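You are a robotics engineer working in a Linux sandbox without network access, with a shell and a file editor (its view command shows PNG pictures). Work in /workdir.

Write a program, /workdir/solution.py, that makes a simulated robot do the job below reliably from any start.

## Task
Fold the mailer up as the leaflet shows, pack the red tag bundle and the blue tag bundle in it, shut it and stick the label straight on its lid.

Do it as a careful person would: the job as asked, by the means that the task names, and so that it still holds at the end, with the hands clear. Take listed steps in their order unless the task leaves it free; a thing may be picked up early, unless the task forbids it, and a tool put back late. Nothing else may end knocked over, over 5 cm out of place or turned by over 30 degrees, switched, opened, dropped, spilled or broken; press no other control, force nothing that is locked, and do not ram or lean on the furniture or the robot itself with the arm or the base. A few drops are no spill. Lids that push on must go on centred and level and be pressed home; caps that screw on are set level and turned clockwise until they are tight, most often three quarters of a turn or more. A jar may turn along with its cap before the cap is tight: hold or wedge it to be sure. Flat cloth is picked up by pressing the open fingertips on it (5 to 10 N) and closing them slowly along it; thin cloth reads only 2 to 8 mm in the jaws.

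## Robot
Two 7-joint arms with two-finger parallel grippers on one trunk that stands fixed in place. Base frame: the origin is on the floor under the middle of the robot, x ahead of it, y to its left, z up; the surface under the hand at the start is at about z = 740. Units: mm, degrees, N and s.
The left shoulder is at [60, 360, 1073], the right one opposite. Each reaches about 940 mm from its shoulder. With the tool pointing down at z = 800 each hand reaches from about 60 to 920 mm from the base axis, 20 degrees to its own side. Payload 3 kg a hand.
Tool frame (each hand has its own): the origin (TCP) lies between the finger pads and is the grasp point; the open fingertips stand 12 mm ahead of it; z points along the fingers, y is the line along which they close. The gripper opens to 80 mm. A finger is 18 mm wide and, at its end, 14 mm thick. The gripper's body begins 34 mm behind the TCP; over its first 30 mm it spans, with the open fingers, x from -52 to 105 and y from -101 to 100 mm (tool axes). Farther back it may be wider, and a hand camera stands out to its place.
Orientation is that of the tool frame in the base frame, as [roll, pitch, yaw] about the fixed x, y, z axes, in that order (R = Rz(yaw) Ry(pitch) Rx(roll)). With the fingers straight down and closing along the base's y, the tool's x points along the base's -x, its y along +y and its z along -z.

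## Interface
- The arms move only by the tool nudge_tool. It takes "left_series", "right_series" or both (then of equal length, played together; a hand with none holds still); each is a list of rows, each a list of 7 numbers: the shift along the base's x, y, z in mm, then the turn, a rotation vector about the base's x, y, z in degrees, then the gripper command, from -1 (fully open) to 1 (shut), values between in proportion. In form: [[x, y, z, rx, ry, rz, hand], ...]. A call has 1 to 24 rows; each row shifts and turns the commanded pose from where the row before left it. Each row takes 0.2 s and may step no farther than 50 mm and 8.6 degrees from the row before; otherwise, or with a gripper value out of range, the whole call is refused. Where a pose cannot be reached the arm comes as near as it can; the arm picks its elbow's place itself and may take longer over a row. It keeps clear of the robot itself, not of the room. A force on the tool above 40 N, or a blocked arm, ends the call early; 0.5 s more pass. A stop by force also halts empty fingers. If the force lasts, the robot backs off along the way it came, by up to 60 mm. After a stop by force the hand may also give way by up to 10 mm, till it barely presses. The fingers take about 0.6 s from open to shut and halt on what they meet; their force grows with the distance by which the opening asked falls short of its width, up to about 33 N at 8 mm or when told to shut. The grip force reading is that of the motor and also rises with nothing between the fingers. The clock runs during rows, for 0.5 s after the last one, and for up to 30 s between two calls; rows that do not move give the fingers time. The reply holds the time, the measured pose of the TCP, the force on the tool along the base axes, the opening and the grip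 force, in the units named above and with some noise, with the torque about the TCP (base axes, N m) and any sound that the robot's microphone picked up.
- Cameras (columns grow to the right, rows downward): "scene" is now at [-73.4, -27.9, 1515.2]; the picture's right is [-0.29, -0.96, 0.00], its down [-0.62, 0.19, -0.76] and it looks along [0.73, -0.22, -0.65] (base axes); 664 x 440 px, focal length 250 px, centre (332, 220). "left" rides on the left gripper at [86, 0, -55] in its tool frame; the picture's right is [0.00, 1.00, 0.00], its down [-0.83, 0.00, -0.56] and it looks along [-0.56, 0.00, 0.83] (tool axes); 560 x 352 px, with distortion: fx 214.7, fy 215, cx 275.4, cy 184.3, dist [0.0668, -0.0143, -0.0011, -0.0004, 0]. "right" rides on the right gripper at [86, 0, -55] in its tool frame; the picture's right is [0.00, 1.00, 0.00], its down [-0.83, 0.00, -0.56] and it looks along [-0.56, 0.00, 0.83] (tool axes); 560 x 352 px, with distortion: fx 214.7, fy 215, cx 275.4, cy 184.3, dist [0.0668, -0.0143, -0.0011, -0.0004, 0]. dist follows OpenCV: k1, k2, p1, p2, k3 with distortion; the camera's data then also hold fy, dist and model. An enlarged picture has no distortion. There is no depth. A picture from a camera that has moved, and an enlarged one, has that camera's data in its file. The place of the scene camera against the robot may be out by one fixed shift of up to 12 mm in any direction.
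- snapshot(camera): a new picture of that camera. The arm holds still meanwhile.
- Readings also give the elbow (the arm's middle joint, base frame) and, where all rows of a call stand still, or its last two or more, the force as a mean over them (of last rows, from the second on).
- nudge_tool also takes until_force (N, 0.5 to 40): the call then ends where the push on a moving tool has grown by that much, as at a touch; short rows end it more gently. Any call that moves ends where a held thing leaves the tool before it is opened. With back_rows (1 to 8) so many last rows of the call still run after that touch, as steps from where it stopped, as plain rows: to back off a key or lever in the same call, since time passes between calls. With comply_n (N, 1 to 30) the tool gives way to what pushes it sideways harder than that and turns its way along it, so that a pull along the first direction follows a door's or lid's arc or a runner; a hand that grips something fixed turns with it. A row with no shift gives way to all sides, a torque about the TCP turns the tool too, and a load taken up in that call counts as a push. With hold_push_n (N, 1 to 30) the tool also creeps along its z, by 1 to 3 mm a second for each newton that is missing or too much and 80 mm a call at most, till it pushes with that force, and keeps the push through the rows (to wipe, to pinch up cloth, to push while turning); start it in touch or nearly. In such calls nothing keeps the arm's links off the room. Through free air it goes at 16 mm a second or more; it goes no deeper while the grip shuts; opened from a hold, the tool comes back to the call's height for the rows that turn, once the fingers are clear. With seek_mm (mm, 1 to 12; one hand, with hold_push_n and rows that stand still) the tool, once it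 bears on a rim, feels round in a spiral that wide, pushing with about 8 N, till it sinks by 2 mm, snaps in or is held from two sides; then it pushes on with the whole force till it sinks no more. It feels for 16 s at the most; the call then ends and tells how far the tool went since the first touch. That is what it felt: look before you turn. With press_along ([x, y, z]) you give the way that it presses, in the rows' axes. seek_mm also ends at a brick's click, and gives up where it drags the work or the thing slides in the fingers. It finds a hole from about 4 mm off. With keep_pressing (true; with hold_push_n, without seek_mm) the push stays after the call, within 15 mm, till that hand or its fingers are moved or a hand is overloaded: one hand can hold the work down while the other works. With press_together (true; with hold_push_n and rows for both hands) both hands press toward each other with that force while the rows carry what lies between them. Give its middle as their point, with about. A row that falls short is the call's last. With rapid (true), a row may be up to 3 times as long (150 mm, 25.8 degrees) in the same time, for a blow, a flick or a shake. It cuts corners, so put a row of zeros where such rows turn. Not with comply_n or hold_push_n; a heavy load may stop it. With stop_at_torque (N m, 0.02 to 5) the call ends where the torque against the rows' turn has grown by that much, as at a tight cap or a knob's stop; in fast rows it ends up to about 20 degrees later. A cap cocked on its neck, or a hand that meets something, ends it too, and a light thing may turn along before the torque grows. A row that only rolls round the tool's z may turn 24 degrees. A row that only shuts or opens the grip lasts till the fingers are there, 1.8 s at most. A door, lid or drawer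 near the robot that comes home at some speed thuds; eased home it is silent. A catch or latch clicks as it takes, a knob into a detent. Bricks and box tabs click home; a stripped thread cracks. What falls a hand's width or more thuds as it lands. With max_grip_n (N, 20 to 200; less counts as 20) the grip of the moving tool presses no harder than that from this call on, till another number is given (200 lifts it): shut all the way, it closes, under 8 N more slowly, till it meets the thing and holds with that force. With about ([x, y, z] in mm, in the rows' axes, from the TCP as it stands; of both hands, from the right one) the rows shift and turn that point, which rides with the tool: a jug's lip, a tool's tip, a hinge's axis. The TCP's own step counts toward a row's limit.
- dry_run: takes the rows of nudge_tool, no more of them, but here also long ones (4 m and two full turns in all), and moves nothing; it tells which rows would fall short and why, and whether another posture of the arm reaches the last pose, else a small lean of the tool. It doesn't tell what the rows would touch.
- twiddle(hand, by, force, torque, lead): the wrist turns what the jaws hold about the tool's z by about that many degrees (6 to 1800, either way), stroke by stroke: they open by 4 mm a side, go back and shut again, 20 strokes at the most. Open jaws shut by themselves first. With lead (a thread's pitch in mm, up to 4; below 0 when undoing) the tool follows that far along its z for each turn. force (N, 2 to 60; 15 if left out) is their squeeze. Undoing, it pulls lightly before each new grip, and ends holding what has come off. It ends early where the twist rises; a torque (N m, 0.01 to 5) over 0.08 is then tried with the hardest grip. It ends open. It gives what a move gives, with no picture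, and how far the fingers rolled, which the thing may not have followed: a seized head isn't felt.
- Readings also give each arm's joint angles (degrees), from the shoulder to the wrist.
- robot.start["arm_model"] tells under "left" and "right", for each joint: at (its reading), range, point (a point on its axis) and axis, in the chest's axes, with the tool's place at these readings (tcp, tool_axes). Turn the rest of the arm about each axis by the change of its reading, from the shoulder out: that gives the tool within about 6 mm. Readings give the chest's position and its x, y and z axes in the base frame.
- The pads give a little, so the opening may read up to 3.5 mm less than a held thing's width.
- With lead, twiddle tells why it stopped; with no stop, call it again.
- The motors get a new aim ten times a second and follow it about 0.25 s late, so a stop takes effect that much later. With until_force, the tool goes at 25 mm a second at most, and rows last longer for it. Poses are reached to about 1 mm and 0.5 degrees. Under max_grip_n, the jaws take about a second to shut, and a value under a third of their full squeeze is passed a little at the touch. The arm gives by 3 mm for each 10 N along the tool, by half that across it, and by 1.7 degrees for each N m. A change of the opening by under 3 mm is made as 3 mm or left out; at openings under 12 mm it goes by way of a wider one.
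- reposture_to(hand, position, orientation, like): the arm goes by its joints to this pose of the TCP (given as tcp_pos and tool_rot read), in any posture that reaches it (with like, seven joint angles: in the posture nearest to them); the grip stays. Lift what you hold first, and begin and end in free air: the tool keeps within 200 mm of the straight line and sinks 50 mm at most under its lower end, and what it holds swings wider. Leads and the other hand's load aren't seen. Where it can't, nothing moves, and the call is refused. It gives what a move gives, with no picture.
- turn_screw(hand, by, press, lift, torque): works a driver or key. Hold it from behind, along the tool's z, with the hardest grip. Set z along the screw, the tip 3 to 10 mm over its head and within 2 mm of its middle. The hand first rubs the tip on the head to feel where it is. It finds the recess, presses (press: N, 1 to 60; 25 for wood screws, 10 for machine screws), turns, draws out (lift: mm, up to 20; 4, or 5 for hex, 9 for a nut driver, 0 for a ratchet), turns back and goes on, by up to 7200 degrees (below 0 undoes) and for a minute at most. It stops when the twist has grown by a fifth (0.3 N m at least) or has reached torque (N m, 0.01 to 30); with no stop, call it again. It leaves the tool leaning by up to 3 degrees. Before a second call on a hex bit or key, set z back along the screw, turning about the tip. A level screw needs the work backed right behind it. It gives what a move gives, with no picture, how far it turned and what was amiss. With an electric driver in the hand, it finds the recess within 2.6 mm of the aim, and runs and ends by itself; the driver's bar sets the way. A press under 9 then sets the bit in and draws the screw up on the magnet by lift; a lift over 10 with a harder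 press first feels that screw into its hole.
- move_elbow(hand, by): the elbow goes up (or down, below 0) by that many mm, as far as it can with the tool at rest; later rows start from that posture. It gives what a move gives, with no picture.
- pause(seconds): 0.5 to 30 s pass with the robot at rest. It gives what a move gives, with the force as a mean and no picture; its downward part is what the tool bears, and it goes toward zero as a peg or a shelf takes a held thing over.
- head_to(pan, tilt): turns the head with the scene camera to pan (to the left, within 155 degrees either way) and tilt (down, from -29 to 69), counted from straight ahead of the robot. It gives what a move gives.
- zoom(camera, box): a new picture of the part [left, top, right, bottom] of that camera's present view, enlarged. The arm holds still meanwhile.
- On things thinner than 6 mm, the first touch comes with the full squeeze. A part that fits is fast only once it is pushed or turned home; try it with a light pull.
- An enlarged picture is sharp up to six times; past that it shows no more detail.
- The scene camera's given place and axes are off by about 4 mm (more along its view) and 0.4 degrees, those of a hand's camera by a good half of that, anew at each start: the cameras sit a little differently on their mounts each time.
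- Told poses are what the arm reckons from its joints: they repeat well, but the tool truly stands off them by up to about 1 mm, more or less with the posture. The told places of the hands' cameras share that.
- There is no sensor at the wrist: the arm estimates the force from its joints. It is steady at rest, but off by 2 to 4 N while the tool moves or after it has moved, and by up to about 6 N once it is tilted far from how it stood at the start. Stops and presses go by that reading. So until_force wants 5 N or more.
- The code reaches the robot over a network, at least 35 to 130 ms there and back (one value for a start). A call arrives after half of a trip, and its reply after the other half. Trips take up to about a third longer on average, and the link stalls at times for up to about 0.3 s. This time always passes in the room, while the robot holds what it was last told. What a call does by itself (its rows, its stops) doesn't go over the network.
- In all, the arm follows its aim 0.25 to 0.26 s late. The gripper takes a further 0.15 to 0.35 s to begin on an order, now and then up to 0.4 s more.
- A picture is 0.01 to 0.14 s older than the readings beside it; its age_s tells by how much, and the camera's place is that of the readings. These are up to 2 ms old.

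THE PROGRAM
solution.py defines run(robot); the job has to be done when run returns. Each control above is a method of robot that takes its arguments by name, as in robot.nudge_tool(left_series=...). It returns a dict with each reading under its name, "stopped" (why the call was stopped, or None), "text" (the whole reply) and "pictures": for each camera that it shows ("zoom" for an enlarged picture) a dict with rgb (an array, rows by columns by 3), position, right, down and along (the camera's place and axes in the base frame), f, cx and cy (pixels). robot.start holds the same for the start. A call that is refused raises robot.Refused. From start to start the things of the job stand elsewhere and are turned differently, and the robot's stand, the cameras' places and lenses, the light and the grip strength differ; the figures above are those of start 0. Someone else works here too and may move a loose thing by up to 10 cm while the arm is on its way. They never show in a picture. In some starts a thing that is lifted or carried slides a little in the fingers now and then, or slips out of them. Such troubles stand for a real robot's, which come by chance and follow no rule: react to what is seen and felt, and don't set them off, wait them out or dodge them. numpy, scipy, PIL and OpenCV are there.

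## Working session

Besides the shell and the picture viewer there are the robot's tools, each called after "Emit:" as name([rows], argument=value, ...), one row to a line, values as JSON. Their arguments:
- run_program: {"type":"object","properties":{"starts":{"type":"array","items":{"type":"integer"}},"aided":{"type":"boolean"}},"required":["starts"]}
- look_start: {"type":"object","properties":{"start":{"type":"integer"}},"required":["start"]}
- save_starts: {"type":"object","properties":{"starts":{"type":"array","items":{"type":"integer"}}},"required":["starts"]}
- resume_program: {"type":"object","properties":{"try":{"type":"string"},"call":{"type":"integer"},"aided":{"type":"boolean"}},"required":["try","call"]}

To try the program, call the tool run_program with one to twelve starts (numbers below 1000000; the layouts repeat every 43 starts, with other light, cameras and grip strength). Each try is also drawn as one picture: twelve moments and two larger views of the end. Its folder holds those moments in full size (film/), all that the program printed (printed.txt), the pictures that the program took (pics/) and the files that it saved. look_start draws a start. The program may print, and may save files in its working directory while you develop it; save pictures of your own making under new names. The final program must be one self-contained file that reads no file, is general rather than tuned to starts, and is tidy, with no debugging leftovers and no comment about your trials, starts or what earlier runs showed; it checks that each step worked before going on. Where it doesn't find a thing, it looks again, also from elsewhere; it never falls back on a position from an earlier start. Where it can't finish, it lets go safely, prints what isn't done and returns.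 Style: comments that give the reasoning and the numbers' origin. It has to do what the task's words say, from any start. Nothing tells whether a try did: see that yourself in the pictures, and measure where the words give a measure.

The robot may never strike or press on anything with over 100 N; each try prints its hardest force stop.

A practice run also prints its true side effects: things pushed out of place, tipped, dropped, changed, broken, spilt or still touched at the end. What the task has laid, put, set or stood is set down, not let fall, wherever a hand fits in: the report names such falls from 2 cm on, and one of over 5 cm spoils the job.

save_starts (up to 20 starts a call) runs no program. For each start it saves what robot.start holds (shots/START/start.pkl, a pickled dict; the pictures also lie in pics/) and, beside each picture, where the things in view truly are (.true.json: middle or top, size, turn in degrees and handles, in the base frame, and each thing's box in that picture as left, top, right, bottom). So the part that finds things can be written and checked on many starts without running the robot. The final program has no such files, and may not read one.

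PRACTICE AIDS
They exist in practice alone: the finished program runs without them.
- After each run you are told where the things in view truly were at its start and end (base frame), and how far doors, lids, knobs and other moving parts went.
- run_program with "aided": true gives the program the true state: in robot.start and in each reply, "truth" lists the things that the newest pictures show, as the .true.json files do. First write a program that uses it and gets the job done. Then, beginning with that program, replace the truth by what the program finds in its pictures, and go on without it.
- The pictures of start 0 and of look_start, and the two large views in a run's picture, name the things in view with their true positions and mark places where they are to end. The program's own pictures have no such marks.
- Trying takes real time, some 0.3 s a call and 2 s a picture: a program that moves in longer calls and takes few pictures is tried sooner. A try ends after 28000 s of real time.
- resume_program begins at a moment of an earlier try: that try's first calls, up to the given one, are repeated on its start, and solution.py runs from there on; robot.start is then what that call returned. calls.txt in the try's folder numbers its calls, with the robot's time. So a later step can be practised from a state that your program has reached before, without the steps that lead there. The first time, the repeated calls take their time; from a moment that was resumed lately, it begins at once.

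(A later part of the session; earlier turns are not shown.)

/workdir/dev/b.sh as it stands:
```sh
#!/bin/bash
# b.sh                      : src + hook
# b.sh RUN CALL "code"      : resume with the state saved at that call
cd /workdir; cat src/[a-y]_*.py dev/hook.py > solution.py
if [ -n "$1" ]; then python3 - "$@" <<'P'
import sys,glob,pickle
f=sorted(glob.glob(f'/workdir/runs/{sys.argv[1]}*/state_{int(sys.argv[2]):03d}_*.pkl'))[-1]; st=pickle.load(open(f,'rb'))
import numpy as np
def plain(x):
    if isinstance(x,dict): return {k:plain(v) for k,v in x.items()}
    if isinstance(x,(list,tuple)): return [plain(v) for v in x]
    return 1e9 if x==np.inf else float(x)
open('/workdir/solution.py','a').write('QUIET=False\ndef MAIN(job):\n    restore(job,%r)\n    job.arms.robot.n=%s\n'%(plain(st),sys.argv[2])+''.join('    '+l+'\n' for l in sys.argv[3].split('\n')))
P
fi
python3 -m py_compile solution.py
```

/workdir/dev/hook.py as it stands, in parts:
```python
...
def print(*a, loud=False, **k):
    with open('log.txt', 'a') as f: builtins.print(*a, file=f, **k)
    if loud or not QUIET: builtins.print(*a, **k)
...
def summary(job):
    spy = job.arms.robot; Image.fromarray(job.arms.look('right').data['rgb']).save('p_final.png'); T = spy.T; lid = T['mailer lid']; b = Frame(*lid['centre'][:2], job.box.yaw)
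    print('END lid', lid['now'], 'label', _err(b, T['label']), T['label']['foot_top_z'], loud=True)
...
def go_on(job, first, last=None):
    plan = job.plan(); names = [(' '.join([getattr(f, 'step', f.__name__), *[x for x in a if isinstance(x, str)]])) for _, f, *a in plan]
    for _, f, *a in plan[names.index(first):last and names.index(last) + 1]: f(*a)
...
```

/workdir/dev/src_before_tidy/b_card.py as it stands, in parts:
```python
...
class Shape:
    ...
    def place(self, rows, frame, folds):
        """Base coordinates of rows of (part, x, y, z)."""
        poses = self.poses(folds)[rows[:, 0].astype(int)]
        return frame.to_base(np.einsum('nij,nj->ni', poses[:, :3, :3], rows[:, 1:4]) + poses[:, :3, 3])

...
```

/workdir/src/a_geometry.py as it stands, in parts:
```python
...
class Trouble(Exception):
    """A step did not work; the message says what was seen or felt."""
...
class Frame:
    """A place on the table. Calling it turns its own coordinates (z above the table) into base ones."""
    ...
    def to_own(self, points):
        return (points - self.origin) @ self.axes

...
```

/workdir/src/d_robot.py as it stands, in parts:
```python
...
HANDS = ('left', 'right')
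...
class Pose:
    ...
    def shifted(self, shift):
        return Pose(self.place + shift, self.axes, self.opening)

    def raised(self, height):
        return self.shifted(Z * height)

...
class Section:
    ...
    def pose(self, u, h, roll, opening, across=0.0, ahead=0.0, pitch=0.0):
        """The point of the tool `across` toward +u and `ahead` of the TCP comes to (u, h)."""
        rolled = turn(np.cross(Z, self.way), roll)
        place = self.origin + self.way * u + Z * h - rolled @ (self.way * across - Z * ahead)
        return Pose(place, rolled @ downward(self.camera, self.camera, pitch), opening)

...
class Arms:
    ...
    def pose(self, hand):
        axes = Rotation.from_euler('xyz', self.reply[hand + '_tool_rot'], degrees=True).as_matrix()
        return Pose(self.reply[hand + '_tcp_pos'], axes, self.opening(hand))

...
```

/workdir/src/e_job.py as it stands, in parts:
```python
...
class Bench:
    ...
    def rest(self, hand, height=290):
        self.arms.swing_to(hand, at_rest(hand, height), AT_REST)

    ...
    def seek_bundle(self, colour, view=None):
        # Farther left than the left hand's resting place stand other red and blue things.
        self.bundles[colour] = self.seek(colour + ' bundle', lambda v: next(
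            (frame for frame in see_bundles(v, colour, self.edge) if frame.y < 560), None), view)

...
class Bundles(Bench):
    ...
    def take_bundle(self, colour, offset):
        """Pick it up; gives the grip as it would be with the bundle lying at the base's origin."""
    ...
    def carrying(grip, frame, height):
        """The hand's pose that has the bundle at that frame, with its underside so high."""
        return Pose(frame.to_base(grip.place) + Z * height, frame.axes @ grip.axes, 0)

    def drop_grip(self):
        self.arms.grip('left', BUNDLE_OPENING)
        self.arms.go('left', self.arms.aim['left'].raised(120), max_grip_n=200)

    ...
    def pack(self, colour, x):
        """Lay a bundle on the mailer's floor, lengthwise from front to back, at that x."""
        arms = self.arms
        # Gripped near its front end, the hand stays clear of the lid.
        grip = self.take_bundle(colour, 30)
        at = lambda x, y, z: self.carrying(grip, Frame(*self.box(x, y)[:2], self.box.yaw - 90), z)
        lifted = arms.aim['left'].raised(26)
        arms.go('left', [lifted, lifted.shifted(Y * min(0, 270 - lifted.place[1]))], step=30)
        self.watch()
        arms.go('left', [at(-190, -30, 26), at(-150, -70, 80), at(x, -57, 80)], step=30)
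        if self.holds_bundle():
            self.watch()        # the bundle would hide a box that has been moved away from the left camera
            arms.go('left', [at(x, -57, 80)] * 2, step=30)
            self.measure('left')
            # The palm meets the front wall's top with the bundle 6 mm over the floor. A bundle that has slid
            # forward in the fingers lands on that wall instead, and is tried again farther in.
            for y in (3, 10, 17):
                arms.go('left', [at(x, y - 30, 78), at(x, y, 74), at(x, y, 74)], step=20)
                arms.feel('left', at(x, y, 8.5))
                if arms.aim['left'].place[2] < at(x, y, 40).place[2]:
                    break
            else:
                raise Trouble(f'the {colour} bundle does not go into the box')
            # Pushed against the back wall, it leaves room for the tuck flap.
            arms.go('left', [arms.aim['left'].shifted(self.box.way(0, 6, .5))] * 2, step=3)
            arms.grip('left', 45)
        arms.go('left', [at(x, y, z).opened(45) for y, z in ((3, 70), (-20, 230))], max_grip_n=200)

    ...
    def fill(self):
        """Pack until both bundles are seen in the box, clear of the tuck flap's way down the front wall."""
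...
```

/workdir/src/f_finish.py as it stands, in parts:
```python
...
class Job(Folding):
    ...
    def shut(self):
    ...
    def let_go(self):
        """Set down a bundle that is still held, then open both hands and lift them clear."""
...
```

```bash
cd /workdir; cat dev/ed.py; python3 - <<'P'
p='src/e_job.py'; s=open(p).read()
old="""        arms.go('left', [at(-190, -30, 26), at(-150, -70, 80), at(x, -57, 80)], step=30)
"""
new="""        way_in = [at(-190, -30, 26), at(-150, -70, 80), at(x, -57, 80)]
        arms.go('left', way_in, step=30)
"""
assert old in s; s=s.replace(old,new)
old="""            else:
                raise Trouble(f'the {colour} bundle does not go into the box')
"""
new="""            else:
                arms.go('left', [at(x, y, 78), *way_in[::-1]], step=30)     # back to where it can be set down
                raise Trouble(f'the {colour} bundle does not go into the box')
"""
assert old in s; s=s.replace(old,new)
open(p,'w').write(s)
P
ls runs/219_start313/state_2[34]* ; cat > /tmp/t.txt <<'E'
arms = job.arms
feel = arms.feel
arms.feel = lambda hand, pose: None
try:
    job.pack('red', 30)
except Trouble as e:
    print('T1', e, loud=True)
arms.feel = feel
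job.let_go()
print('after let_go', job.box.to_own(arms.pose('left').place), loud=True)
for h in HANDS: job.rest(h)
job.seek_bundle('red')
print('red at', job.box.to_own(job.bundles['red'].origin), loud=True)
job.fill()
print('filled', job.box, loud=True)
lower, go, n = job.lower_lid, arms.go, [0]
def bad():
    def g(*a, **k):
        n[0] += 1
        if n[0] == 4: raise Trouble('test')
        go(*a, **k)
    arms.go = g
    job.lower_lid = lower
    try: lower()
    finally: arms.go = go
job.lower_lid = bad
job.shut()
go_on(job, 'take_label')
summary(job)
E
dev/b.sh 219_start313 243 "$(cat /tmp/t.txt)"
```

```text
def edit(f,*pairs):
    f='/workdir/'+f; s=open(f).read()
    for a,b in pairs:
        assert s.count(a)==1,(s.count(a),a); s=s.replace(a,b)
    open(f,'w').write(s)
def between(f,a,b,new):
    f='/workdir/'+f; s=open(f).read(); i=s.index(a); j=s.index(b,i) if b else len(s); open(f,'w').write(s[:i]+new+s[j:])
runs/219_start313/state_230_put_back.pkl
runs/219_start313/state_230_set_wings.pkl
runs/219_start313/state_233_unmoved.pkl
runs/219_start313/state_234_anchor.pkl
runs/219_start313/state_243_crease_tuck.pkl
runs/219_start313/state_249_take_bundle.pkl
```

Emit:
resume_program(try="runs/219_start313", call=243, aided=true)

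```text
start 313: the program ran to its end; ended at 831 s after 157 calls; force stops 0; side effects: none; picture: runs/221_start313/film.png
truly, at the start (base frame, mm): mailer middle [640.0, -126.0, 741.0], turned -131.0 degrees; red tag bundle middle [571.0, 217.0, 748.0], turned 125.0 degrees; mailer inside top [643.0, -129.0, 743.0], turned -131.0 degrees; blue tag bundle middle [614.0, 116.0, 748.0], turned 2.0 degrees; label middle [730.0, -439.0, 815.0], turned -91.0 degrees; mailer left front ear middle [649.0, 9.0, 741.0], turned to -0.0 degrees (shut 90.0, open 0.0); mailer right back ear middle [631.0, -261.0, 741.0], turned to 0.0 degrees (shut 90.0, open 0.0); mailer right lid wing middle [701.0, -307.0, 741.0], turned to 0.0 degrees (shut 90.0, open 0.0); mailer right wall top middle [543.0, -239.0, 741.0], turned to 0.0 degrees (shut 90.0, open 0.0); mailer right inner wall middle [523.0, -263.0, 741.0], turned to 0.0 degrees (shut 90.0, open 0.0); mailer right outer wall middle [564.0, -215.0, 741.0], turned to -0.0 degrees (shut 90.0, open 0.0); mailer front wall middle [578.0, -73.0, 741.0], turned to 0.0 degrees (shut 90.0, open 0.0); mailer back wall middle [703.0, -180.0, 741.0], turned to -0.0 degrees (shut 90.0, open 0.0); label feeder middle [771.0, -440.0, 777.0], turned -91.0 degrees; mailer lid middle [764.0, -233.0, 741.0], turned to -0.0 degrees (shut 90.0, open 0.0); mailer left wall top middle [737.0, -13.0, 741.0], turned to 0.0 degrees (shut 90.0, open 0.0)
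truly, at the end (base frame, mm): mailer middle [610.0, -63.0, 741.0], turned -111.0 degrees; red tag bundle middle [605.0, -94.0, 751.0], turned 159.0 degrees; mailer inside top [614.0, -65.0, 743.0], turned -111.0 degrees; blue tag bundle middle [626.0, -38.0, 751.0], turned -21.0 degrees; label middle [602.0, -82.0, 798.0], turned -112.0 degrees; mailer right wall top middle [579.0, -142.0, 799.0], turned to 89.8 degrees (shut 90.0, open 0.0); head plate middle [690.0, 447.0, 758.0], turned 0.0 degrees; stripper plate middle [690.0, 525.0, 756.0], turned 0.0 degrees; hole punch middle [680.0, 620.0, 770.0], turned -90.0 degrees; plate rest middle [690.0, 486.0, 746.0], turned -90.0 degrees; mailer right outer wall middle [578.0, -146.0, 770.0], turned to 89.5 degrees (shut 90.0, open 0.0); mailer right lid wing middle [583.0, -135.0, 775.0], turned to 88.9 degrees (shut 90.0, open 0.0); mailer right inner wall middle [581.0, -139.0, 771.0], turned to 89.5 degrees (shut 90.0, open 0.0); hole punch middle [725.0, 620.0, 770.0], turned -90.0 degrees; punch block middle [725.0, 620.0, 762.0], turned -90.0 degrees; label feeder middle [771.0, -440.0, 777.0], turned -91.0 degrees
truly, parts that move: mailer left front ear turns from 90 (shut) to 0 (open) degrees: -0 at the start, -0 to 89.5 on the way, 89.5 at the end; mailer right back ear turns from 90 (shut) to 0 (open) degrees: 0 at the start, 0 to 89.5 on the way, 89.5 at the end; mailer right lid wing turns from 90 (shut) to 0 (open) degrees: 0 at the start, 0 to 88.9 on the way, 88.9 at the end; mailer right wall top turns from 90 (shut) to 0 (open) degrees: 0 at the start, 0 to 89.8 on the way, 89.8 at the end; mailer right inner wall turns from 90 (shut) to 0 (open) degrees: 0 at the start, 0 to 89.5 on the way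, 89.5 at the end; mailer right outer wall turns from 90 (shut) to 0 (open) degrees: -0 at the start, -0 to 89.5 on the way, 89.5 at the end; mailer front wall turns from 90 (shut) to 0 (open) degrees: 0 at the start, 0 to 89.5 on the way, 89.4 at the end; mailer back wall turns from 90 (shut) to 0 (open) degrees: -0 at the start, -0 to 91.3 on the way, 91 at the end
  255 measure r err -0.1,0.1,0.2 n284 b0.00  | BW=91 FW=90 LIW=89 LLW=86 LWT=90 L=-13 RLW=87 ROW=90 RWT=90 TF=59
  257 measure l err 0.5,0.4,0.5 n144 b0.00  | BW=91 FW=90 LIW=89 LOW=90 LWT=90 L=-13 RIW=90 RLW=87 ROW=90 RWT=90 TF=59
T1 the red bundle does not go into the box
after let_go [-188.4  -60.9  259.6]
red at [-204.6  -29.6    0. ]
  281 take_bundle r -0.2,1.2,0.5 w38.8
  284 measure r err -1.0,0.2,-0.0 n321 b0.00  | BW=91 FW=90 LFE=90 LIW=89 LLW=86 LOW=90 LWT=90 L=-13 RIW=90 ROW=90 RWT=90
  287 measure r err -0.8,0.4,0.1 n323 b0.00  | BW=91 FW=90 LFE=90 LIW=89 LOW=90 LWT=90 L=-13 RIW=90 RLW=87 ROW=90 RWT=90
  289 measure l err 0.2,-0.1,0.6 n142 b0.00  | BW=91 FW=90 LIW=89 LOW=90 LWT=90 L=-13 RIW=90 RLW=87 ROW=90 RWT=90 TF=58
294 pack r
  296 measure l err 0.5,-1.4,0.3 n230 b0.00  | BW=91 FW=90 LIW=89 LLW=86 LOW=90 LWT=90 L=-13 RIW=89 RLW=87 RWT=90 TF=58
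  303 take_bundle b -7.8,0.7,-0.3 w37.4
  306 measure r err -1.1,-0.5,0.1 n315 b0.00  | FW=90 LFE=90 LIW=89 LLW=86 LOW=90 LWT=90 RLW=87 RWT=90
  309 measure r err -1.2,-1.0,0.3 n264 b0.00  | BW=91 FW=90 LIW=89 LLW=86 LOW=90 LWT=90 L=-13 RLW=87 ROW=90 RWT=90 TF=58
  311 measure l err -0.0,-0.6,0.2 n139 b0.00  | BW=91 FW=90 LIW=89 LLW=86 LOW=90 LWT=90 L=-13 RIW=89 ROW=90 RWT=90 TF=58
316 pack b
  318 measure l err 0.0,-0.7,0.0 n265 b0.00  | BW=90 FW=90 LIW=89 LLW=86 LWT=91 L=-13 RIW=89 RLW=87 ROW=90 RWT=90 TF=58
318 fill
filled (612.6, -61.2) turned -109.0
  322 measure r err 0.9,1.6,-0.0 n250 b0.00 RW~87 LW~87 L~-14 | BW=90 FW=90 LIW=89 LLW=86 LWT=91 L=-13 RIW=89 RLW=87 ROW=90 RWT=90 TF=58
323 put_back
323 set_wings
  326 unmoved r True
327 anchor
  340 measure r err 0.7,1.8,-0.1 n222 b0.00 RW~86 LW~86 L~26 | BW=90 FW=90 LIW=89 LLW=87 LOW=90 LWT=91 L=28 RIW=89 RLW=87 RWT=90 TF=63
341 put_back
341 set_wings
  344 unmoved r True
345 anchor
357 shut 90
  361 find_label 1.7,-0.9,-0.3
371 take_label q [ -3.  27.   5. 114. -81.  48. -13.]
  374 measure l err 1.1,-0.8,0.1 n292 b0.00  | BW=91 FW=89 LIW=89 LLW=89 LWT=91 L=91 RIW=90 RLW=89 ROW=90 RWT=90 TF=88
  375 sight_label (1.8, 0.1) turned -0.1 n46 [-29.  13.  48. 132.  51.  37. -24.] [ 201. -369. 1367.]
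  378 unmoved r True
378 bring_label
385 stick_label
  388 measure r err 0.9,-0.3,0.6 n203 b0.00  | BW=91 FW=89 LIW=89 LLW=89 LWT=90 L=92 RIW=90 RLW=89 ROW=90 RWT=90 TF=88
  398 measure r err 1.3,-0.1,0.5 n189 b0.00  | BW=91 FW=89 LIW=89 LLW=89 LWT=90 L=92 RIW=90 RLW=89 ROW=90 RWT=90 TF=88
399 smooth_label
END lid 91.5 label 21.0,-1.4,-0.5 [796.0, 801.0]
```

```bash
cd /workdir; cat > /tmp/t.txt <<'E'
arms = job.arms
grip = job.take_bundle('red', 0)
slot = Frame(*job.box(-165, 10)[:2], job.box.yaw + 180)
up = arms.aim['left'].raised(26)
arms.go('left', [up, up.shifted(Y * min(0, 270 - up.place[1])), job.carrying(grip, Frame(*job.box(-260, 10)[:2], slot.yaw), 26), job.carrying(grip, slot, 26)], step=30)
arms.go('left', [job.carrying(grip, slot, .5)] * 2, step=6)
job.drop_grip()
for h in HANDS: job.rest(h)
job.seek_bundle('red')
print('red at', job.box.to_own(job.bundles['red'].origin), loud=True)
job.fill()
print('filled', job.box, loud=True)
job.shut()
go_on(job, 'take_label')
summary(job)
E
dev/b.sh 219_start313 243 "$(cat /tmp/t.txt)"
```

```text
(no output)
```

Emit:
resume_program(try="runs/219_start313", call=243, aided=true)

```text
start 313: the program ran to its end; ended at 803 s after 143 calls; force stops 0; side effects: none; picture: runs/222_start313/film.png
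truly, at the start (base frame, mm): mailer middle [640.0, -126.0, 741.0], turned -131.0 degrees; red tag bundle middle [571.0, 217.0, 748.0], turned 125.0 degrees; mailer inside top [643.0, -129.0, 743.0], turned -131.0 degrees; blue tag bundle middle [614.0, 116.0, 748.0], turned 2.0 degrees; label middle [730.0, -439.0, 815.0], turned -91.0 degrees; mailer left front ear middle [649.0, 9.0, 741.0], turned to -0.0 degrees (shut 90.0, open 0.0); mailer right back ear middle [631.0, -261.0, 741.0], turned to 0.0 degrees (shut 90.0, open 0.0); mailer right lid wing middle [701.0, -307.0, 741.0], turned to 0.0 degrees (shut 90.0, open 0.0); mailer right wall top middle [543.0, -239.0, 741.0], turned to 0.0 degrees (shut 90.0, open 0.0); mailer right inner wall middle [523.0, -263.0, 741.0], turned to 0.0 degrees (shut 90.0, open 0.0); mailer right outer wall middle [564.0, -215.0, 741.0], turned to -0.0 degrees (shut 90.0, open 0.0); mailer front wall middle [578.0, -73.0, 741.0], turned to 0.0 degrees (shut 90.0, open 0.0); mailer back wall middle [703.0, -180.0, 741.0], turned to -0.0 degrees (shut 90.0, open 0.0); label feeder middle [771.0, -440.0, 777.0], turned -91.0 degrees; mailer lid middle [764.0, -233.0, 741.0], turned to -0.0 degrees (shut 90.0, open 0.0); mailer left wall top middle [737.0, -13.0, 741.0], turned to 0.0 degrees (shut 90.0, open 0.0)
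truly, at the end (base frame, mm): mailer middle [584.0, -52.0, 741.0], turned -113.0 degrees; red tag bundle middle [577.0, -84.0, 751.0], turned 157.0 degrees; mailer inside top [588.0, -54.0, 743.0], turned -113.0 degrees; blue tag bundle middle [599.0, -33.0, 751.0], turned -23.0 degrees; label middle [579.0, -71.0, 798.0], turned -114.0 degrees; mailer right wall top middle [551.0, -130.0, 799.0], turned to 89.0 degrees (shut 90.0, open 0.0); head plate middle [690.0, 447.0, 758.0], turned 0.0 degrees; stripper plate middle [690.0, 525.0, 756.0], turned 0.0 degrees; hole punch middle [680.0, 620.0, 770.0], turned -90.0 degrees; plate rest middle [690.0, 486.0, 746.0], turned -90.0 degrees; mailer right outer wall middle [549.0, -133.0, 770.0], turned to 89.5 degrees (shut 90.0, open 0.0); mailer right lid wing middle [554.0, -124.0, 775.0], turned to 88.9 degrees (shut 90.0, open 0.0); mailer right inner wall middle [552.0, -127.0, 771.0], turned to 90.3 degrees (shut 90.0, open 0.0); hole punch middle [725.0, 620.0, 770.0], turned -90.0 degrees; punch block middle [725.0, 620.0, 762.0], turned -90.0 degrees; label feeder middle [771.0, -440.0, 777.0], turned -91.0 degrees
truly, parts that move: mailer left front ear turns from 90 (shut) to 0 (open) degrees: -0 at the start, -0 to 89.5 on the way, 89.5 at the end; mailer right back ear turns from 90 (shut) to 0 (open) degrees: 0 at the start, 0 to 89.5 on the way, 89.5 at the end; mailer right lid wing turns from 90 (shut) to 0 (open) degrees: 0 at the start, 0 to 88.9 on the way, 88.9 at the end; mailer right wall top turns from 90 (shut) to 0 (open) degrees: 0 at the start, 0 to 89.9 on the way, 89 at the end; mailer right inner wall turns from 90 (shut) to 0 (open) degrees: 0 at the start, 0 to 90.8 on the way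, 90.3 at the end; mailer right outer wall turns from 90 (shut) to 0 (open) degrees: -0 at the start, -0 to 89.6 on the way, 89.5 at the end; mailer front wall turns from 90 (shut) to 0 (open) degrees: 0 at the start, 0 to 89.5 on the way, 89.4 at the end; mailer back wall turns from 90 (shut) to 0 (open) degrees: -0 at the start, -0 to 91.3 on the way, 91 at the end
  249 take_bundle r -2.3,0.7,-0.2 w37.6
red at [-178.2    8.6    0. ]
  262 measure r err 1.2,1.9,0.4 n256 b0.00  | BW=91 FW=90 LIW=89 LLW=86 LOW=90 LWT=90 L=-13 RIW=90 RLW=87 RWT=90 TF=59
265 carry_box
  278 take_bundle r -3.1,1.0,0.2 w38.8
  281 measure r err -0.9,-0.5,0.7 n330 b0.00  | BW=91 FW=90 LIW=89 LLW=86 LOW=90 LWT=90 L=-13 RLW=87 ROW=90 RWT=89 TF=58
  284 measure r err -1.0,0.6,0.5 n254 b0.00  | BW=91 FW=90 LIW=89 LLW=86 LOW=90 LWT=90 L=-13 RLW=87 ROW=90 RWT=89 TF=58
  286 measure l err 0.4,-0.2,0.7 n147 b0.00  | BW=91 FW=90 LIW=89 LOW=90 LWT=90 L=-13 RIW=90 RLW=87 ROW=90 RWT=89 TF=58
291 pack r
  293 measure l err 1.0,-1.1,0.2 n235 b0.00  | BW=91 FW=90 LIW=89 LLW=86 LOW=90 LWT=90 L=-13 RIW=90 RLW=87 RWT=89 TF=58
  300 take_bundle b -7.9,0.9,-0.3 w37.4
  303 measure r err -0.7,0.4,0.2 n308 b0.00  | FW=90 LIW=89 LLW=86 LOW=90 LWT=90 RLW=87 RWT=89
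  306 measure r err -0.4,0.8,-0.1 n263 b0.00  | BW=91 FW=90 LIW=89 LLW=86 LOW=90 LWT=90 L=-13 RLW=87 ROW=90 RWT=89 TF=58
  308 measure l err 0.7,-0.0,-0.1 n144 b0.00  | BW=91 FW=90 LIW=89 LLW=86 LOW=90 LWT=90 L=-13 RIW=90 ROW=90 RWT=89 TF=58
313 pack b
  315 measure l err 0.9,-0.4,0.5 n247 b0.00  | BW=90 FW=90 LIW=89 LLW=86 LWT=90 L=-13 RIW=90 RLW=87 ROW=90 RWT=89 TF=58
315 fill
filled (702.7, -88.3) turned -111.5
  319 measure r err 1.1,1.9,0.4 n264 b0.00 RW~87 LW~86 L~-14 | BW=90 FW=90 LIW=89 LLW=86 LOW=90 LWT=90 L=-13 RIW=90 RLW=87 RWT=89 TF=58
322 carry_box
  324 measure r err 0.7,1.9,0.5 n280 b0.00 RW~87 LW~86 L~-14 | BW=90 FW=90 LIW=89 LLW=86 LWT=90 L=-13 RIW=90 RLW=87 ROW=90 RWT=89 TF=58
325 put_back
325 set_wings
  328 unmoved r True
329 anchor
341 shut 90
  345 find_label 1.7,-0.6,-0.3
355 take_label q [ -4.  27.   5. 114. -81.  49. -13.]
  358 measure l err 1.7,-0.9,-0.3 n325 b0.00  | BW=91 FW=89 LIW=89 LLW=89 LWT=90 L=92 RIW=90 RLW=89 ROW=90 RWT=89 TF=88
  359 sight_label (2.8, 1.4) turned -0.4 n49 [-27.  13.  45. 132.  52.  38. -25.] [ 201. -365. 1368.]
   refused 359 it found no way there; nothing moved
  363 unmoved r True
363 bring_label
370 stick_label
  373 measure r err 1.3,-0.1,0.1 n193 b0.00  | BW=91 FW=89 LIW=89 LLW=89 LWT=90 L=91 RIW=90 RLW=89 ROW=90 RWT=89 TF=88
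  383 measure r err 0.9,-0.1,0.3 n205 b0.00  | BW=91 FW=89 LIW=89 LLW=89 LWT=90 L=92 RIW=90 RLW=89 ROW=90 RWT=89 TF=88
384 smooth_label
END lid 91.5 label 19.8,2.0,-0.7 [797.0, 800.0]
```

```bash
cd /workdir; cat src/b_card.py src/c_vision.py; tail -8 src/d_robot.py
```

```text
# ------------------------------------------------------------------ the mailer's shape
# Own axes: origin in the middle of the floor panel, x to the right, y toward the lid.
# All sizes are measured on top views of the flat blank.

HALF_CARD = 1.25    # half the card's thickness; creases lie this high above the table
DEPTH = 54.0        # from the middle to the front and back creases
WIDTH = 88.3        # from the middle to the side creases
WALL = 57.0         # height of the walls
LID = 104.6         # from the lid's crease to the tuck flap's
RIM = WALL + HALF_CARD


def oblong(x0, x1, y0, y1):
    return [(x0, y0), (x1, y0), (x1, y1), (x0, y1)]


def list_panels():
    """name: (parent, a point on the crease, the axis it folds up about, outline in the flat blank)."""
    ear = [(85, 57.5), (131.5, 57.5), (135.5, 61), (135.5, 94), (111, 108), (85, 109.5)]
    wing = [(77, 114), (88, 115.5), (100, 124), (111, 138), (125.5, 158), (125.5, 192.5), (77, 210)]
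    tuck = [(-72.5, 215.6), (72.5, 215.6), (72.5, 252), (58, 267), (-58, 267), (-72.5, 252)]
    panels = {'floor': (None, (0, 0), X, oblong(-WIDTH, WIDTH, -DEPTH, DEPTH)),
              'front': ('floor', (0, -DEPTH), -X, oblong(-85, 85, -111, -DEPTH)),
              'back': ('floor', (0, DEPTH), X, oblong(-85, 85, DEPTH, 111)),
              'lid': ('back', (0, 111), X, oblong(-77.5, 77.5, 111, 215.6)),
              'tuck': ('lid', (0, 215.6), X, tuck)}
    for side, s in (('right', 1), ('left', -1)):
        for name, parent, x, outline in (
                ('front ear', 'front', 85, [(x, -y) for x, y in ear]),
                ('back ear', 'back', 85, ear),
                ('wing', 'lid', 77, wing),
                ('outer', 'floor', WIDTH, oblong(WIDTH, 145.3, -55.7, 55.7)),
                ('top', side + ' outer', 145.3, oblong(145.3, 152, -52, 52)),
                ('inner', side + ' top', 152, [(152, -52), (209, -49), (209, 49), (152, 52)])):
            panels[f'{side} {name}'] = (parent, (s * x, 0), -s * Y, [(s * u, v) for u, v in outline])
    return panels


PANELS = list_panels()


def panel_poses(folds):
    """One 4 x 4 matrix for each panel, from the flat blank to the mailer folded by these angles."""
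    poses = {None: np.eye(4)}
    for name, (parent, point, axis, _) in PANELS.items():
        poses[name] = poses[parent]
        if folds.get(name):
            crease, fold = np.array([*point, HALF_CARD]), np.eye(4)
            fold[:3, :3] = turn(axis, folds[name])
            fold[:3, 3] = crease - fold[:3, :3] @ crease
            poses[name] = poses[parent] @ fold
    return np.array([poses[name] for name in PANELS])


class Shape:
    """Flat faces and points along their borders, each riding on one part (a panel) of a thing."""

    def __init__(self, outlines, heights, poses):
        self.poses, self.faces = poses, []
        border, inside = [], []
        for part, outline in enumerate(np.array(o, float) for o in outlines):
            for z in heights:
                self.faces.append((part, np.c_[outline, np.full(len(outline), z)]))
                for a, b in zip(outline, np.roll(outline, -1, 0)):
                    count = max(1, int(np.linalg.norm(b - a) / 5))
                    along = (b - a) / np.linalg.norm(b - a)
                    border += [(part, *(a + (b - a) * (k + .5) / count), z, *along, 0) for k in range(count)]
            low, high = outline.min(0) + 5, outline.max(0) - 5
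            inside += [(part, x, y, max(heights))
                       for x in np.linspace(low[0], high[0], int((high - low)[0] / 20) + 2)
                       for y in np.linspace(low[1], high[1], int((high - low)[1] / 20) + 2)
                       if cv2.pointPolygonTest(outline.astype(np.float32), (x, y), True) > 3]
        self.border, self.inside = np.array(border), np.array(inside)

    def place(self, rows, frame, folds):
        """Base coordinates of rows of (part, x, y, z)."""
        poses = self.poses(folds)[rows[:, 0].astype(int)]
        return frame.to_base(np.einsum('nij,nj->ni', poses[:, :3, :3], rows[:, 1:4]) + poses[:, :3, 3])

    def polygons(self, frame, folds):
        poses = self.poses(folds)
        return [frame.to_base(face @ poses[part, :3, :3].T + poses[part, :3, 3]) for part, face in self.faces]


MAILER = Shape([panel[3] for panel in PANELS.values()], (0, 2 * HALF_CARD), panel_poses)


def level_pose(folds):
    """Pose of a level face at the height folds['z']."""
    pose = np.eye(4)
    pose[2, 3] = folds['z']
    return pose[None]


BUNDLE = Shape([oblong(-46, 46, -19.5, 19.5)], (0,), level_pose)    # the top tag
LABEL = Shape([oblong(-30, 30, -42.5, 42.5)], (0,), level_pose)     # its text reads upright from -y
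BUNDLE_HEIGHT = 17.0
FEEDER_HEIGHT = 75.0


# ------------------------------------------------------------------ seeing

class View:
    """A picture, its camera and what its colours say."""

    def __init__(self, data, mount=np.zeros(6)):
        self.data, self.mount = data, mount
        self.height, self.width = data['rgb'].shape[:2]
        self.rgb = cv2.GaussianBlur(data['rgb'].astype(np.float32), (0, 0), .7)
        r, g, b = np.moveaxis(self.rgb + 6, 2, 0)      # the 6 quiets the grain in dark places
        # Log ratios to green do not change with the light's strength. Typical (red, blue): table (-0.33, -0.27),
        # card (0.2, -0.33), red tags (1.1, 0.1), blue tags (-0.4, 0.42), paper (0.02, -0.03).
        red, blue = np.log(r / g), np.log(b / g)
        self.value = self.rgb.max(2)
        neutral = lambda: (abs(red - .04) < .18) & (abs(blue) < .15) & (self.value > 85)
        self.paper = neutral()
        green = (red < -.12) & (blue < 0) & (self.value > 30)
        if green.mean() > .02:      # the well-lit part of the table tells the camera's colour cast
            green &= g >= np.median(g[green])
            red, blue = red - np.median(red[green]) - .33, blue - np.median(blue[green]) - .27
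        self.table = (red < -.09) & (blue < -.07) & (blue > -.57) & (self.value > 15)
        self.green = self.table & (red + blue < -.3)      # the room's walls are a paler green
        self.card = (red > .02) & (red < .7) & (blue < -.16) & (self.value > 25)
        self.red = (red > .55) & (blue > -.2)
        self.blue = (blue > .24) & (red < -.05) & (self.value > 45)
        self.paper |= neutral()     # with or without the cast, as a table without its sheen overstates that
        self.warmth = r - g
        # In a hand's picture the fingers, which mirror the table's green, reach up to row 241.
        self.clear = np.ones_like(self.table)
        self.clear[238:] = data.get('dist') is None

    def camera(self, mount=None):
        """Place and axes of the camera, set right by `mount`: a shift and a turn (degrees) in its own axes."""
        mount = self.mount if mount is None else mount
        axes = np.array([self.data[k] for k in ('right', 'down', 'along')], float)
        return (self.data['position'] + mount[:3] @ axes,
                Rotation.from_rotvec(np.radians(mount[3:])).as_matrix() @ axes)

    def carried(self, old, new):
        """The same picture, with the camera and all that it sees carried along from one pose to another."""
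        rotation = new.axes @ old.axes.T
        axes = {k: rotation @ self.data[k] for k in ('right', 'down', 'along')}
        place = new.place + rotation @ (self.data['position'] - old.place)
        return View({**self.data, **axes, 'position': place}, self.mount)

    def project(self, points, mount=None):
        """Pixels of base points; those behind or far beside the camera land well outside the picture."""
        place, axes = self.camera(mount)
        x, y, z = np.moveaxis((points - place) @ axes.T, -1, 0)
        x, y = x / np.maximum(z, 1), y / np.maximum(z, 1)
        if self.data.get('dist') is not None:
            k1, k2, p1, p2, k3 = self.data['dist']
            r2 = np.minimum(x * x + y * y, 3)
            scale = 1 + r2 * (k1 + r2 * (k2 + r2 * k3))
            cx, cy = np.clip(x, -2, 2), np.clip(y, -2, 2)
            x, y = (x * scale + 2 * p1 * cx * cy + p2 * (r2 + 2 * cx * cx),
                    y * scale + 2 * p2 * cx * cy + p1 * (r2 + 2 * cy * cy))
        f = self.data['f']
        return np.stack([self.data['cx'] + f * x, self.data['cy'] + self.data.get('fy', f) * y], -1)

    @staticmethod
    def sample(image, pixels):
        return ndimage.map_coordinates(image.astype(np.float32), [pixels[..., 1], pixels[..., 0]], order=1)

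    def cover(self, polygons):
        """The pixels that these faces cover."""
        mask = np.zeros((self.height, self.width), np.uint8)
        for polygon in polygons:
            sides = zip(polygon, np.roll(polygon, -1, 0))
            rim = np.concatenate([np.linspace(a, b, 4, endpoint=False) for a, b in sides])      # the lens bends them
            cv2.fillPoly(mask, [np.round(np.clip(self.project(rim), -2e4, 2e4) * 16).astype(np.int32)], 1, shift=4)
        return mask

    def from_above(self, image, z=0.0):
        """The image as it lies on the level z above the table, on the grid MAP."""
        return self.sample(image, self.project(MAP + Z * z))


CELL = 3.0          # mm; about one pixel of the scene camera on the table
MAP = np.stack([*np.meshgrid(np.arange(150, 1100, CELL), np.arange(-750, 700, CELL), indexing='ij')], -1)
MAP = np.dstack([MAP, np.full(MAP.shape[:2], TABLE)])


def search(view, score, shape, folds, guess, reach, swing):
    """The place within `reach` mm and `swing` degrees of the guess where the shape covers most of `score`."""
    points = shape.place(shape.inside, Frame(0, 0, 0), folds) - Z * TABLE
    while reach > 3:
        shifts = np.linspace(-reach, reach, 2 * int(np.clip(reach / 22, 4, 20)) + 1)
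        shifts = np.array([(guess.x + x, guess.y + y, TABLE) for x in shifts for y in shifts])
        turns = np.linspace(-swing, swing, 2 * int(np.clip(swing / 10, 3, 18)) + 1)
        means = np.array([view.sample(score, view.project(
            shifts[:, None] + points @ Frame(0, 0, guess.yaw + a).axes.T)).mean(1) for a in turns])
        # Near-equal places are averaged, because the points keep off the border and so leave some play.
        a, k = np.unravel_index(means.argmax(), means.shape)
        close = np.argwhere(means >= means.max() - .002)
        close = close[(abs(close[:, 0] - a) <= 2) & (np.linalg.norm(shifts[close[:, 1]] - shifts[k], axis=1) < 25)]
        guess = Frame(*shifts[close[:, 1], :2].mean(0), guess.yaw + turns[close[:, 0]].mean())
        reach, swing = 1.2 * (shifts[1, 1] - shifts[0, 1]), 1.2 * (turns[1] - turns[0])
    return guess, means.max()


def match_border(view, shape, frame, folds, colours, reach):
    """Pair the shape's outline in the picture with steps from the thing's colour to its ground's.

    Gives the border rows that found a step within `reach` pixels, the step's pixel and the way across it.
    """
    thing, ground, contrast = colours(view)
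    rows = shape.border
    pixels = view.project(shape.place(rows, frame, folds))
    along = view.project(shape.place(np.c_[rows[:, 0], rows[:, 1:4] + rows[:, 4:]], frame, folds)) - pixels
    across = along[:, ::-1] * (1, -1) / np.maximum(np.linalg.norm(along, axis=1), 1e-6)[:, None]
    cover = view.cover(shape.polygons(frame, folds))
    ahead, behind = view.sample(cover, pixels + 1.6 * across), view.sample(cover, pixels - 1.6 * across)
    across *= np.sign(behind - ahead)[:, None]
    keep = (abs(ahead - behind) > .6) & (abs(pixels - (view.width / 2, view.height / 2)) <
                                         (view.width / 2 - 6, view.height / 2 - 6)).all(1)
    rows, pixels, across = rows[keep], pixels[keep], across[keep]
    offsets = np.arange(-reach - 5, reach + 5.1, .5)
    line = pixels[:, None] + offsets[:, None] * across[:, None]
    thing, ground, contrast = (view.sample(image, line) for image in (thing, ground, contrast))
    # At each offset: the thing 2 to 5 pixels inward, its ground as far outward, and the level midway between.
    count = len(offsets) - 20
    inward = lambda a: np.mean([a[:, k:k + count] for k in range(0, 7, 2)], 0)
    outward = lambda a: np.mean([a[:, k:k + count] for k in range(14, 21, 2)], 0)
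    level = contrast[:, 10:-10] - (inward(contrast) + outward(contrast)) / 2
    good = (inward(thing) > .6) & (outward(ground) > .6)
    crossing = good[:, :-1] & (level[:, :-1] > 0) & (level[:, 1:] <= 0)
    offsets = offsets[10:-11] + .5 * level[:, :-1] / np.maximum(level[:, :-1] - level[:, 1:], 1e-6)
    nearest = np.where(crossing, abs(offsets), np.inf).argmin(1)
    offsets, found = offsets[np.arange(len(rows)), nearest], crossing.any(1)
    return rows[found], (pixels + offsets[:, None] * across)[found], across[found]


def card_on_table(view):
    return view.card, view.table, view.warmth


class Fit:
    """A shape laid on its outline in some views.

    `loose` gives, for each fold to be measured along with the place, how many degrees its guess may be off.
    With `mounts` (one camera name for each view) those cameras' mounting errors are solved for too.
    """

    def __init__(self, views, shape, frame, folds=None, loose=None, colours=card_on_table,
                 reaches=(12, 6, 3, 2), mounts=()):
        folds, loose, names = folds or {}, loose or {}, sorted(set(mounts))
        start = np.array([frame.x, frame.y, frame.yaw, *(folds[k] for k in loose), *np.zeros(6 * len(names))])
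        # A hand camera is said to be off by about 2 mm and 0.25 degrees.
        spread = np.array([30, 30, 15, *loose.values(), *[2, 2, 3, .25, .25, .25] * len(names)])

        def unpack(state):
            self.frame = Frame(*state[:3])
            self.folds = {**folds, **dict(zip(loose, state[3:]))}
            self.mounts = dict(zip(names, state[3 + len(loose):].reshape(-1, 6)))
            for view, name in zip(views, mounts):
                view.mount = self.mounts[name]

        def misses(state):
            unpack(state)
            return np.concatenate([
                ((view.project(shape.place(rows, self.frame, self.folds)) - pixels) * across).sum(1)
                for view, (rows, pixels, across) in zip(views, pairs)])

        state = start
        for reach in reaches:
            unpack(state)
            pairs = [match_border(view, shape, self.frame, self.folds, colours, reach) for view in views]
            # Neighbouring points err alike, so each counts for less than its half pixel of scatter suggests.
            state = optimize.least_squares(
                lambda s: np.r_[misses(s) / 2, (s - start) / spread], state,
                loss='soft_l1', f_scale=reach / 8, x_scale=spread, max_nfev=12).x
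        self.views, self.support = views, int((abs(misses(state)) < 1.2).sum())
        # The share of the thing's surface where the ground shows instead: near zero if the fit is right.
        # Faces that are seen within 10 degrees of edge-on tell nothing.
        inside = shape.place(shape.inside, self.frame, self.folds)
        normals = shape.place(shape.inside + (0, 0, 0, 1), self.frame, self.folds) - inside

        def bare(view):
            rays = inside - view.camera()[0]
            facing = abs((rays * normals).sum(1)) > sin(10) * np.linalg.norm(rays, axis=1)
            return (view.sample(colours(view)[1] & view.clear, view.project(inside)) * facing).mean()

        self.bare = max(map(bare, views))

    def merit(self):
        return self.support * (1 - 5 * self.bare)


def patches(mask):
    """(frame, length, width) of each patch of a mask on the grid MAP; the frame's x runs along the length."""
    mask = cv2.morphologyEx(mask.astype(np.uint8), cv2.MORPH_CLOSE, np.ones((5, 5), np.uint8))   # closes over print
    mask = cv2.morphologyEx(mask, cv2.MORPH_OPEN, cv2.getStructuringElement(cv2.MORPH_ELLIPSE, (7, 7)))  # drops glints
    labels, count = ndimage.label(mask)
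    for k in range(1, count + 1):
        (x, y), (a, b), yaw = cv2.minAreaRect(MAP[labels == k][:, :2].astype(np.float32))
        yield Frame(x, y, yaw + 90 * (b > a)), max(a, b) + CELL, min(a, b) + CELL


def see_edge(view):
    """x of the table's front edge, which runs square to the robot; None if too little of it shows."""
    green = view.from_above(view.green) > .5
    other = (view.from_above(np.ones_like(view.green)) > .5) & ~green
    # Every place votes that has 24 mm of green beyond it and as much of something else before it.
    begins = np.all([np.roll(green, -k, 0) & np.roll(other, k + 1, 0) for k in range(8)], 0)
    votes = (begins & (abs(MAP[..., 1]) < 550))[8:-8].sum(1)
    x = MAP[8:-8, 0, 0] - CELL / 2
    peak = np.convolve(votes, np.ones(5), 'same').argmax()
    near = abs(x - x[peak]) < 7
    if votes[near].sum() < 80:
        return None
    # From in front, the green begins at the foot of the top's front face.
    x, place = np.average(x[near], weights=votes[near]), view.camera()[0]
    return x + max(x - place[0], 0) * TOP_THICKNESS / (place[2] - TABLE)


def see_leaflet(view, edge):
    """x of the nearest point of the leaflet, the one white patch much larger than the label; or infinity."""
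    before_robot = (MAP[..., 0] > edge + 100) & (abs(MAP[..., 1]) < 320)
    white = (view.from_above(view.paper) > .5) & before_robot
    labels, count = ndimage.label(ndimage.binary_opening(white, np.ones((3, 3))))
    return min([np.inf, *(MAP[labels == k][:, 0].min() for k in range(1, count + 1)
                          if (labels == k).sum() * CELL ** 2 > 12000)])


def see_bundles(view, colour, edge):
    """Frames of the patches on the table that have a bundle's colour and size, the likeliest first."""
    found = [(abs(length - 92) + abs(width - 39), frame) for frame, length, width
             in patches(view.from_above(getattr(view, colour), BUNDLE_HEIGHT) > .5)
             if 60 < length < 112 and 25 < width < 56 and frame.x > edge - 20]
    return [fit_bundle(view, colour, frame).frame for _, frame in sorted(found, key=lambda f: f[0])]


def fit_bundle(view, colour, frame):
    mask = getattr(view, colour)
    channel = view.rgb[..., 0 if colour == 'red' else 2]
    return Fit([view], BUNDLE, frame, {'z': BUNDLE_HEIGHT}, None,
               lambda v: (mask, ~mask, channel - v.rgb[..., 1]), (12, 6, 3))


def see_packed(view, colour, box):
    """That colour's middle x and foremost y in the box; None unless it covers a third of a bundle's top."""
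    grid = np.array([(x, y, BUNDLE_HEIGHT) for x in np.arange(-78, 79, CELL) for y in np.arange(-51, 52, CELL)])
    shows = view.sample(getattr(view, colour), view.project(box.to_base(grid))) > .5
    return (grid[shows, 0].mean(), np.percentile(grid[shows, 1], 2)) if shows.sum() * CELL ** 2 > 1200 else None


def fit_label(view, frame, z):
    return Fit([view], LABEL, frame, {'z': z}, None,
               lambda v: (v.paper, ~v.paper, v.rgb.min(2)), (12, 8, 4, 2))


def see_label(view, edge):
    """Frame of the label, with its free end toward -y; or None. It is the white oblong on a near-black block."""
    value, paper, other = (view.from_above(image, FEEDER_HEIGHT) for image in (view.value, view.paper, ~view.green))
    paper = cv2.morphologyEx(paper, cv2.MORPH_CLOSE, np.ones((5, 5), np.uint8))     # closes over print
    paper *= (MAP[..., 0] > edge) & (MAP[..., 1] < 0)       # on the table, and on the right hand's side
    around = MAP[:71, :71] - MAP[35, 35]
    mean = lambda image, part: cv2.filter2D(image.astype(np.float32), -1, part / part.sum())
    best, most = None, .57      # the label scores about 0.7, other white things beside dark ones up to 0.5
    for yaw in range(-150, -29, 4):     # the feeder faces whoever works here
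        x, y, _ = np.moveaxis(around @ Frame(0, 0, yaw).axes, -1, 0)
        face = (abs(x) < 28) & (abs(y) < 40)
        # The block's top shows beside the label's fixed half and beyond that end.
        parts = [(abs(x - 43) < 10) & (abs(y - 42) < 42), (abs(x + 43) < 10) & (abs(y - 42) < 42),
                 (abs(x) < 53) & (abs(y - 66) < 19)]
        light = mean(value, face) + 1
        score = mean(paper, face) * np.min([mean(other, part) * (1 - mean(value, part) / light) for part in parts], 0)
        if score.max() > most:
            best, most = Frame(*MAP.reshape(-1, 3)[score.argmax(), :2], yaw), score.max()
    return best and fit_label(view, best, FEEDER_HEIGHT).frame


def see_blank(view, edge):
    """Fit of the flat blank, wherever it lies on the table; or None."""
    # The floor is as brown as the card, so what lies before the edge counts neither for nor against a place.
    rim = [(edge, y) for y in np.linspace(-900, 900, 25)] + [(1500, 900), (1500, -900)]
    top = view.cover([np.array([(x, y, TABLE) for x, y in rim])])
    score = view.card * top - view.table.astype(float)
    frame, share = search(view, score, MAILER, {}, Frame(edge + 190, -50, 0), 380, 180)
    fit = Fit([view], MAILER, frame)
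    return fit if share > .4 and fit.support > 120 and fit.bare < .04 else None


        middle = view.project(centre)
        half = min(radius * view.data['f'] / np.linalg.norm(centre - view.data['position']), view.width / 2 - 1)
        half = half * np.array([1, view.height / view.width])
        middle = np.clip(middle, half, (view.width - 1, view.height - 1) - half)
        box = [int(v) for v in (*(middle - half), *(middle + half))]
        return View(self.robot.zoom(camera='scene', box=box)['pictures']['zoom'])
```

```bash
cd /workdir; cat src/[a-y]_*.py > solution.py; python3 -m py_compile solution.py; cp solution.py dev/plain_223.py; grep -n -i -E "truth|open\(|pickle|import |trial|start [0-9]|run [0-9]|layout" solution.py; awk 'length>120' solution.py | wc -l
```

```text
10:import contextlib
11:import math
13:import cv2
14:import numpy as np
15:from scipy import ndimage, optimize
16:from scipy.spatial.transform import Rotation
631:        """Set the opening in place; the fingers take up to 0.6 s and start 0.15 to 0.75 s late."""
0
```

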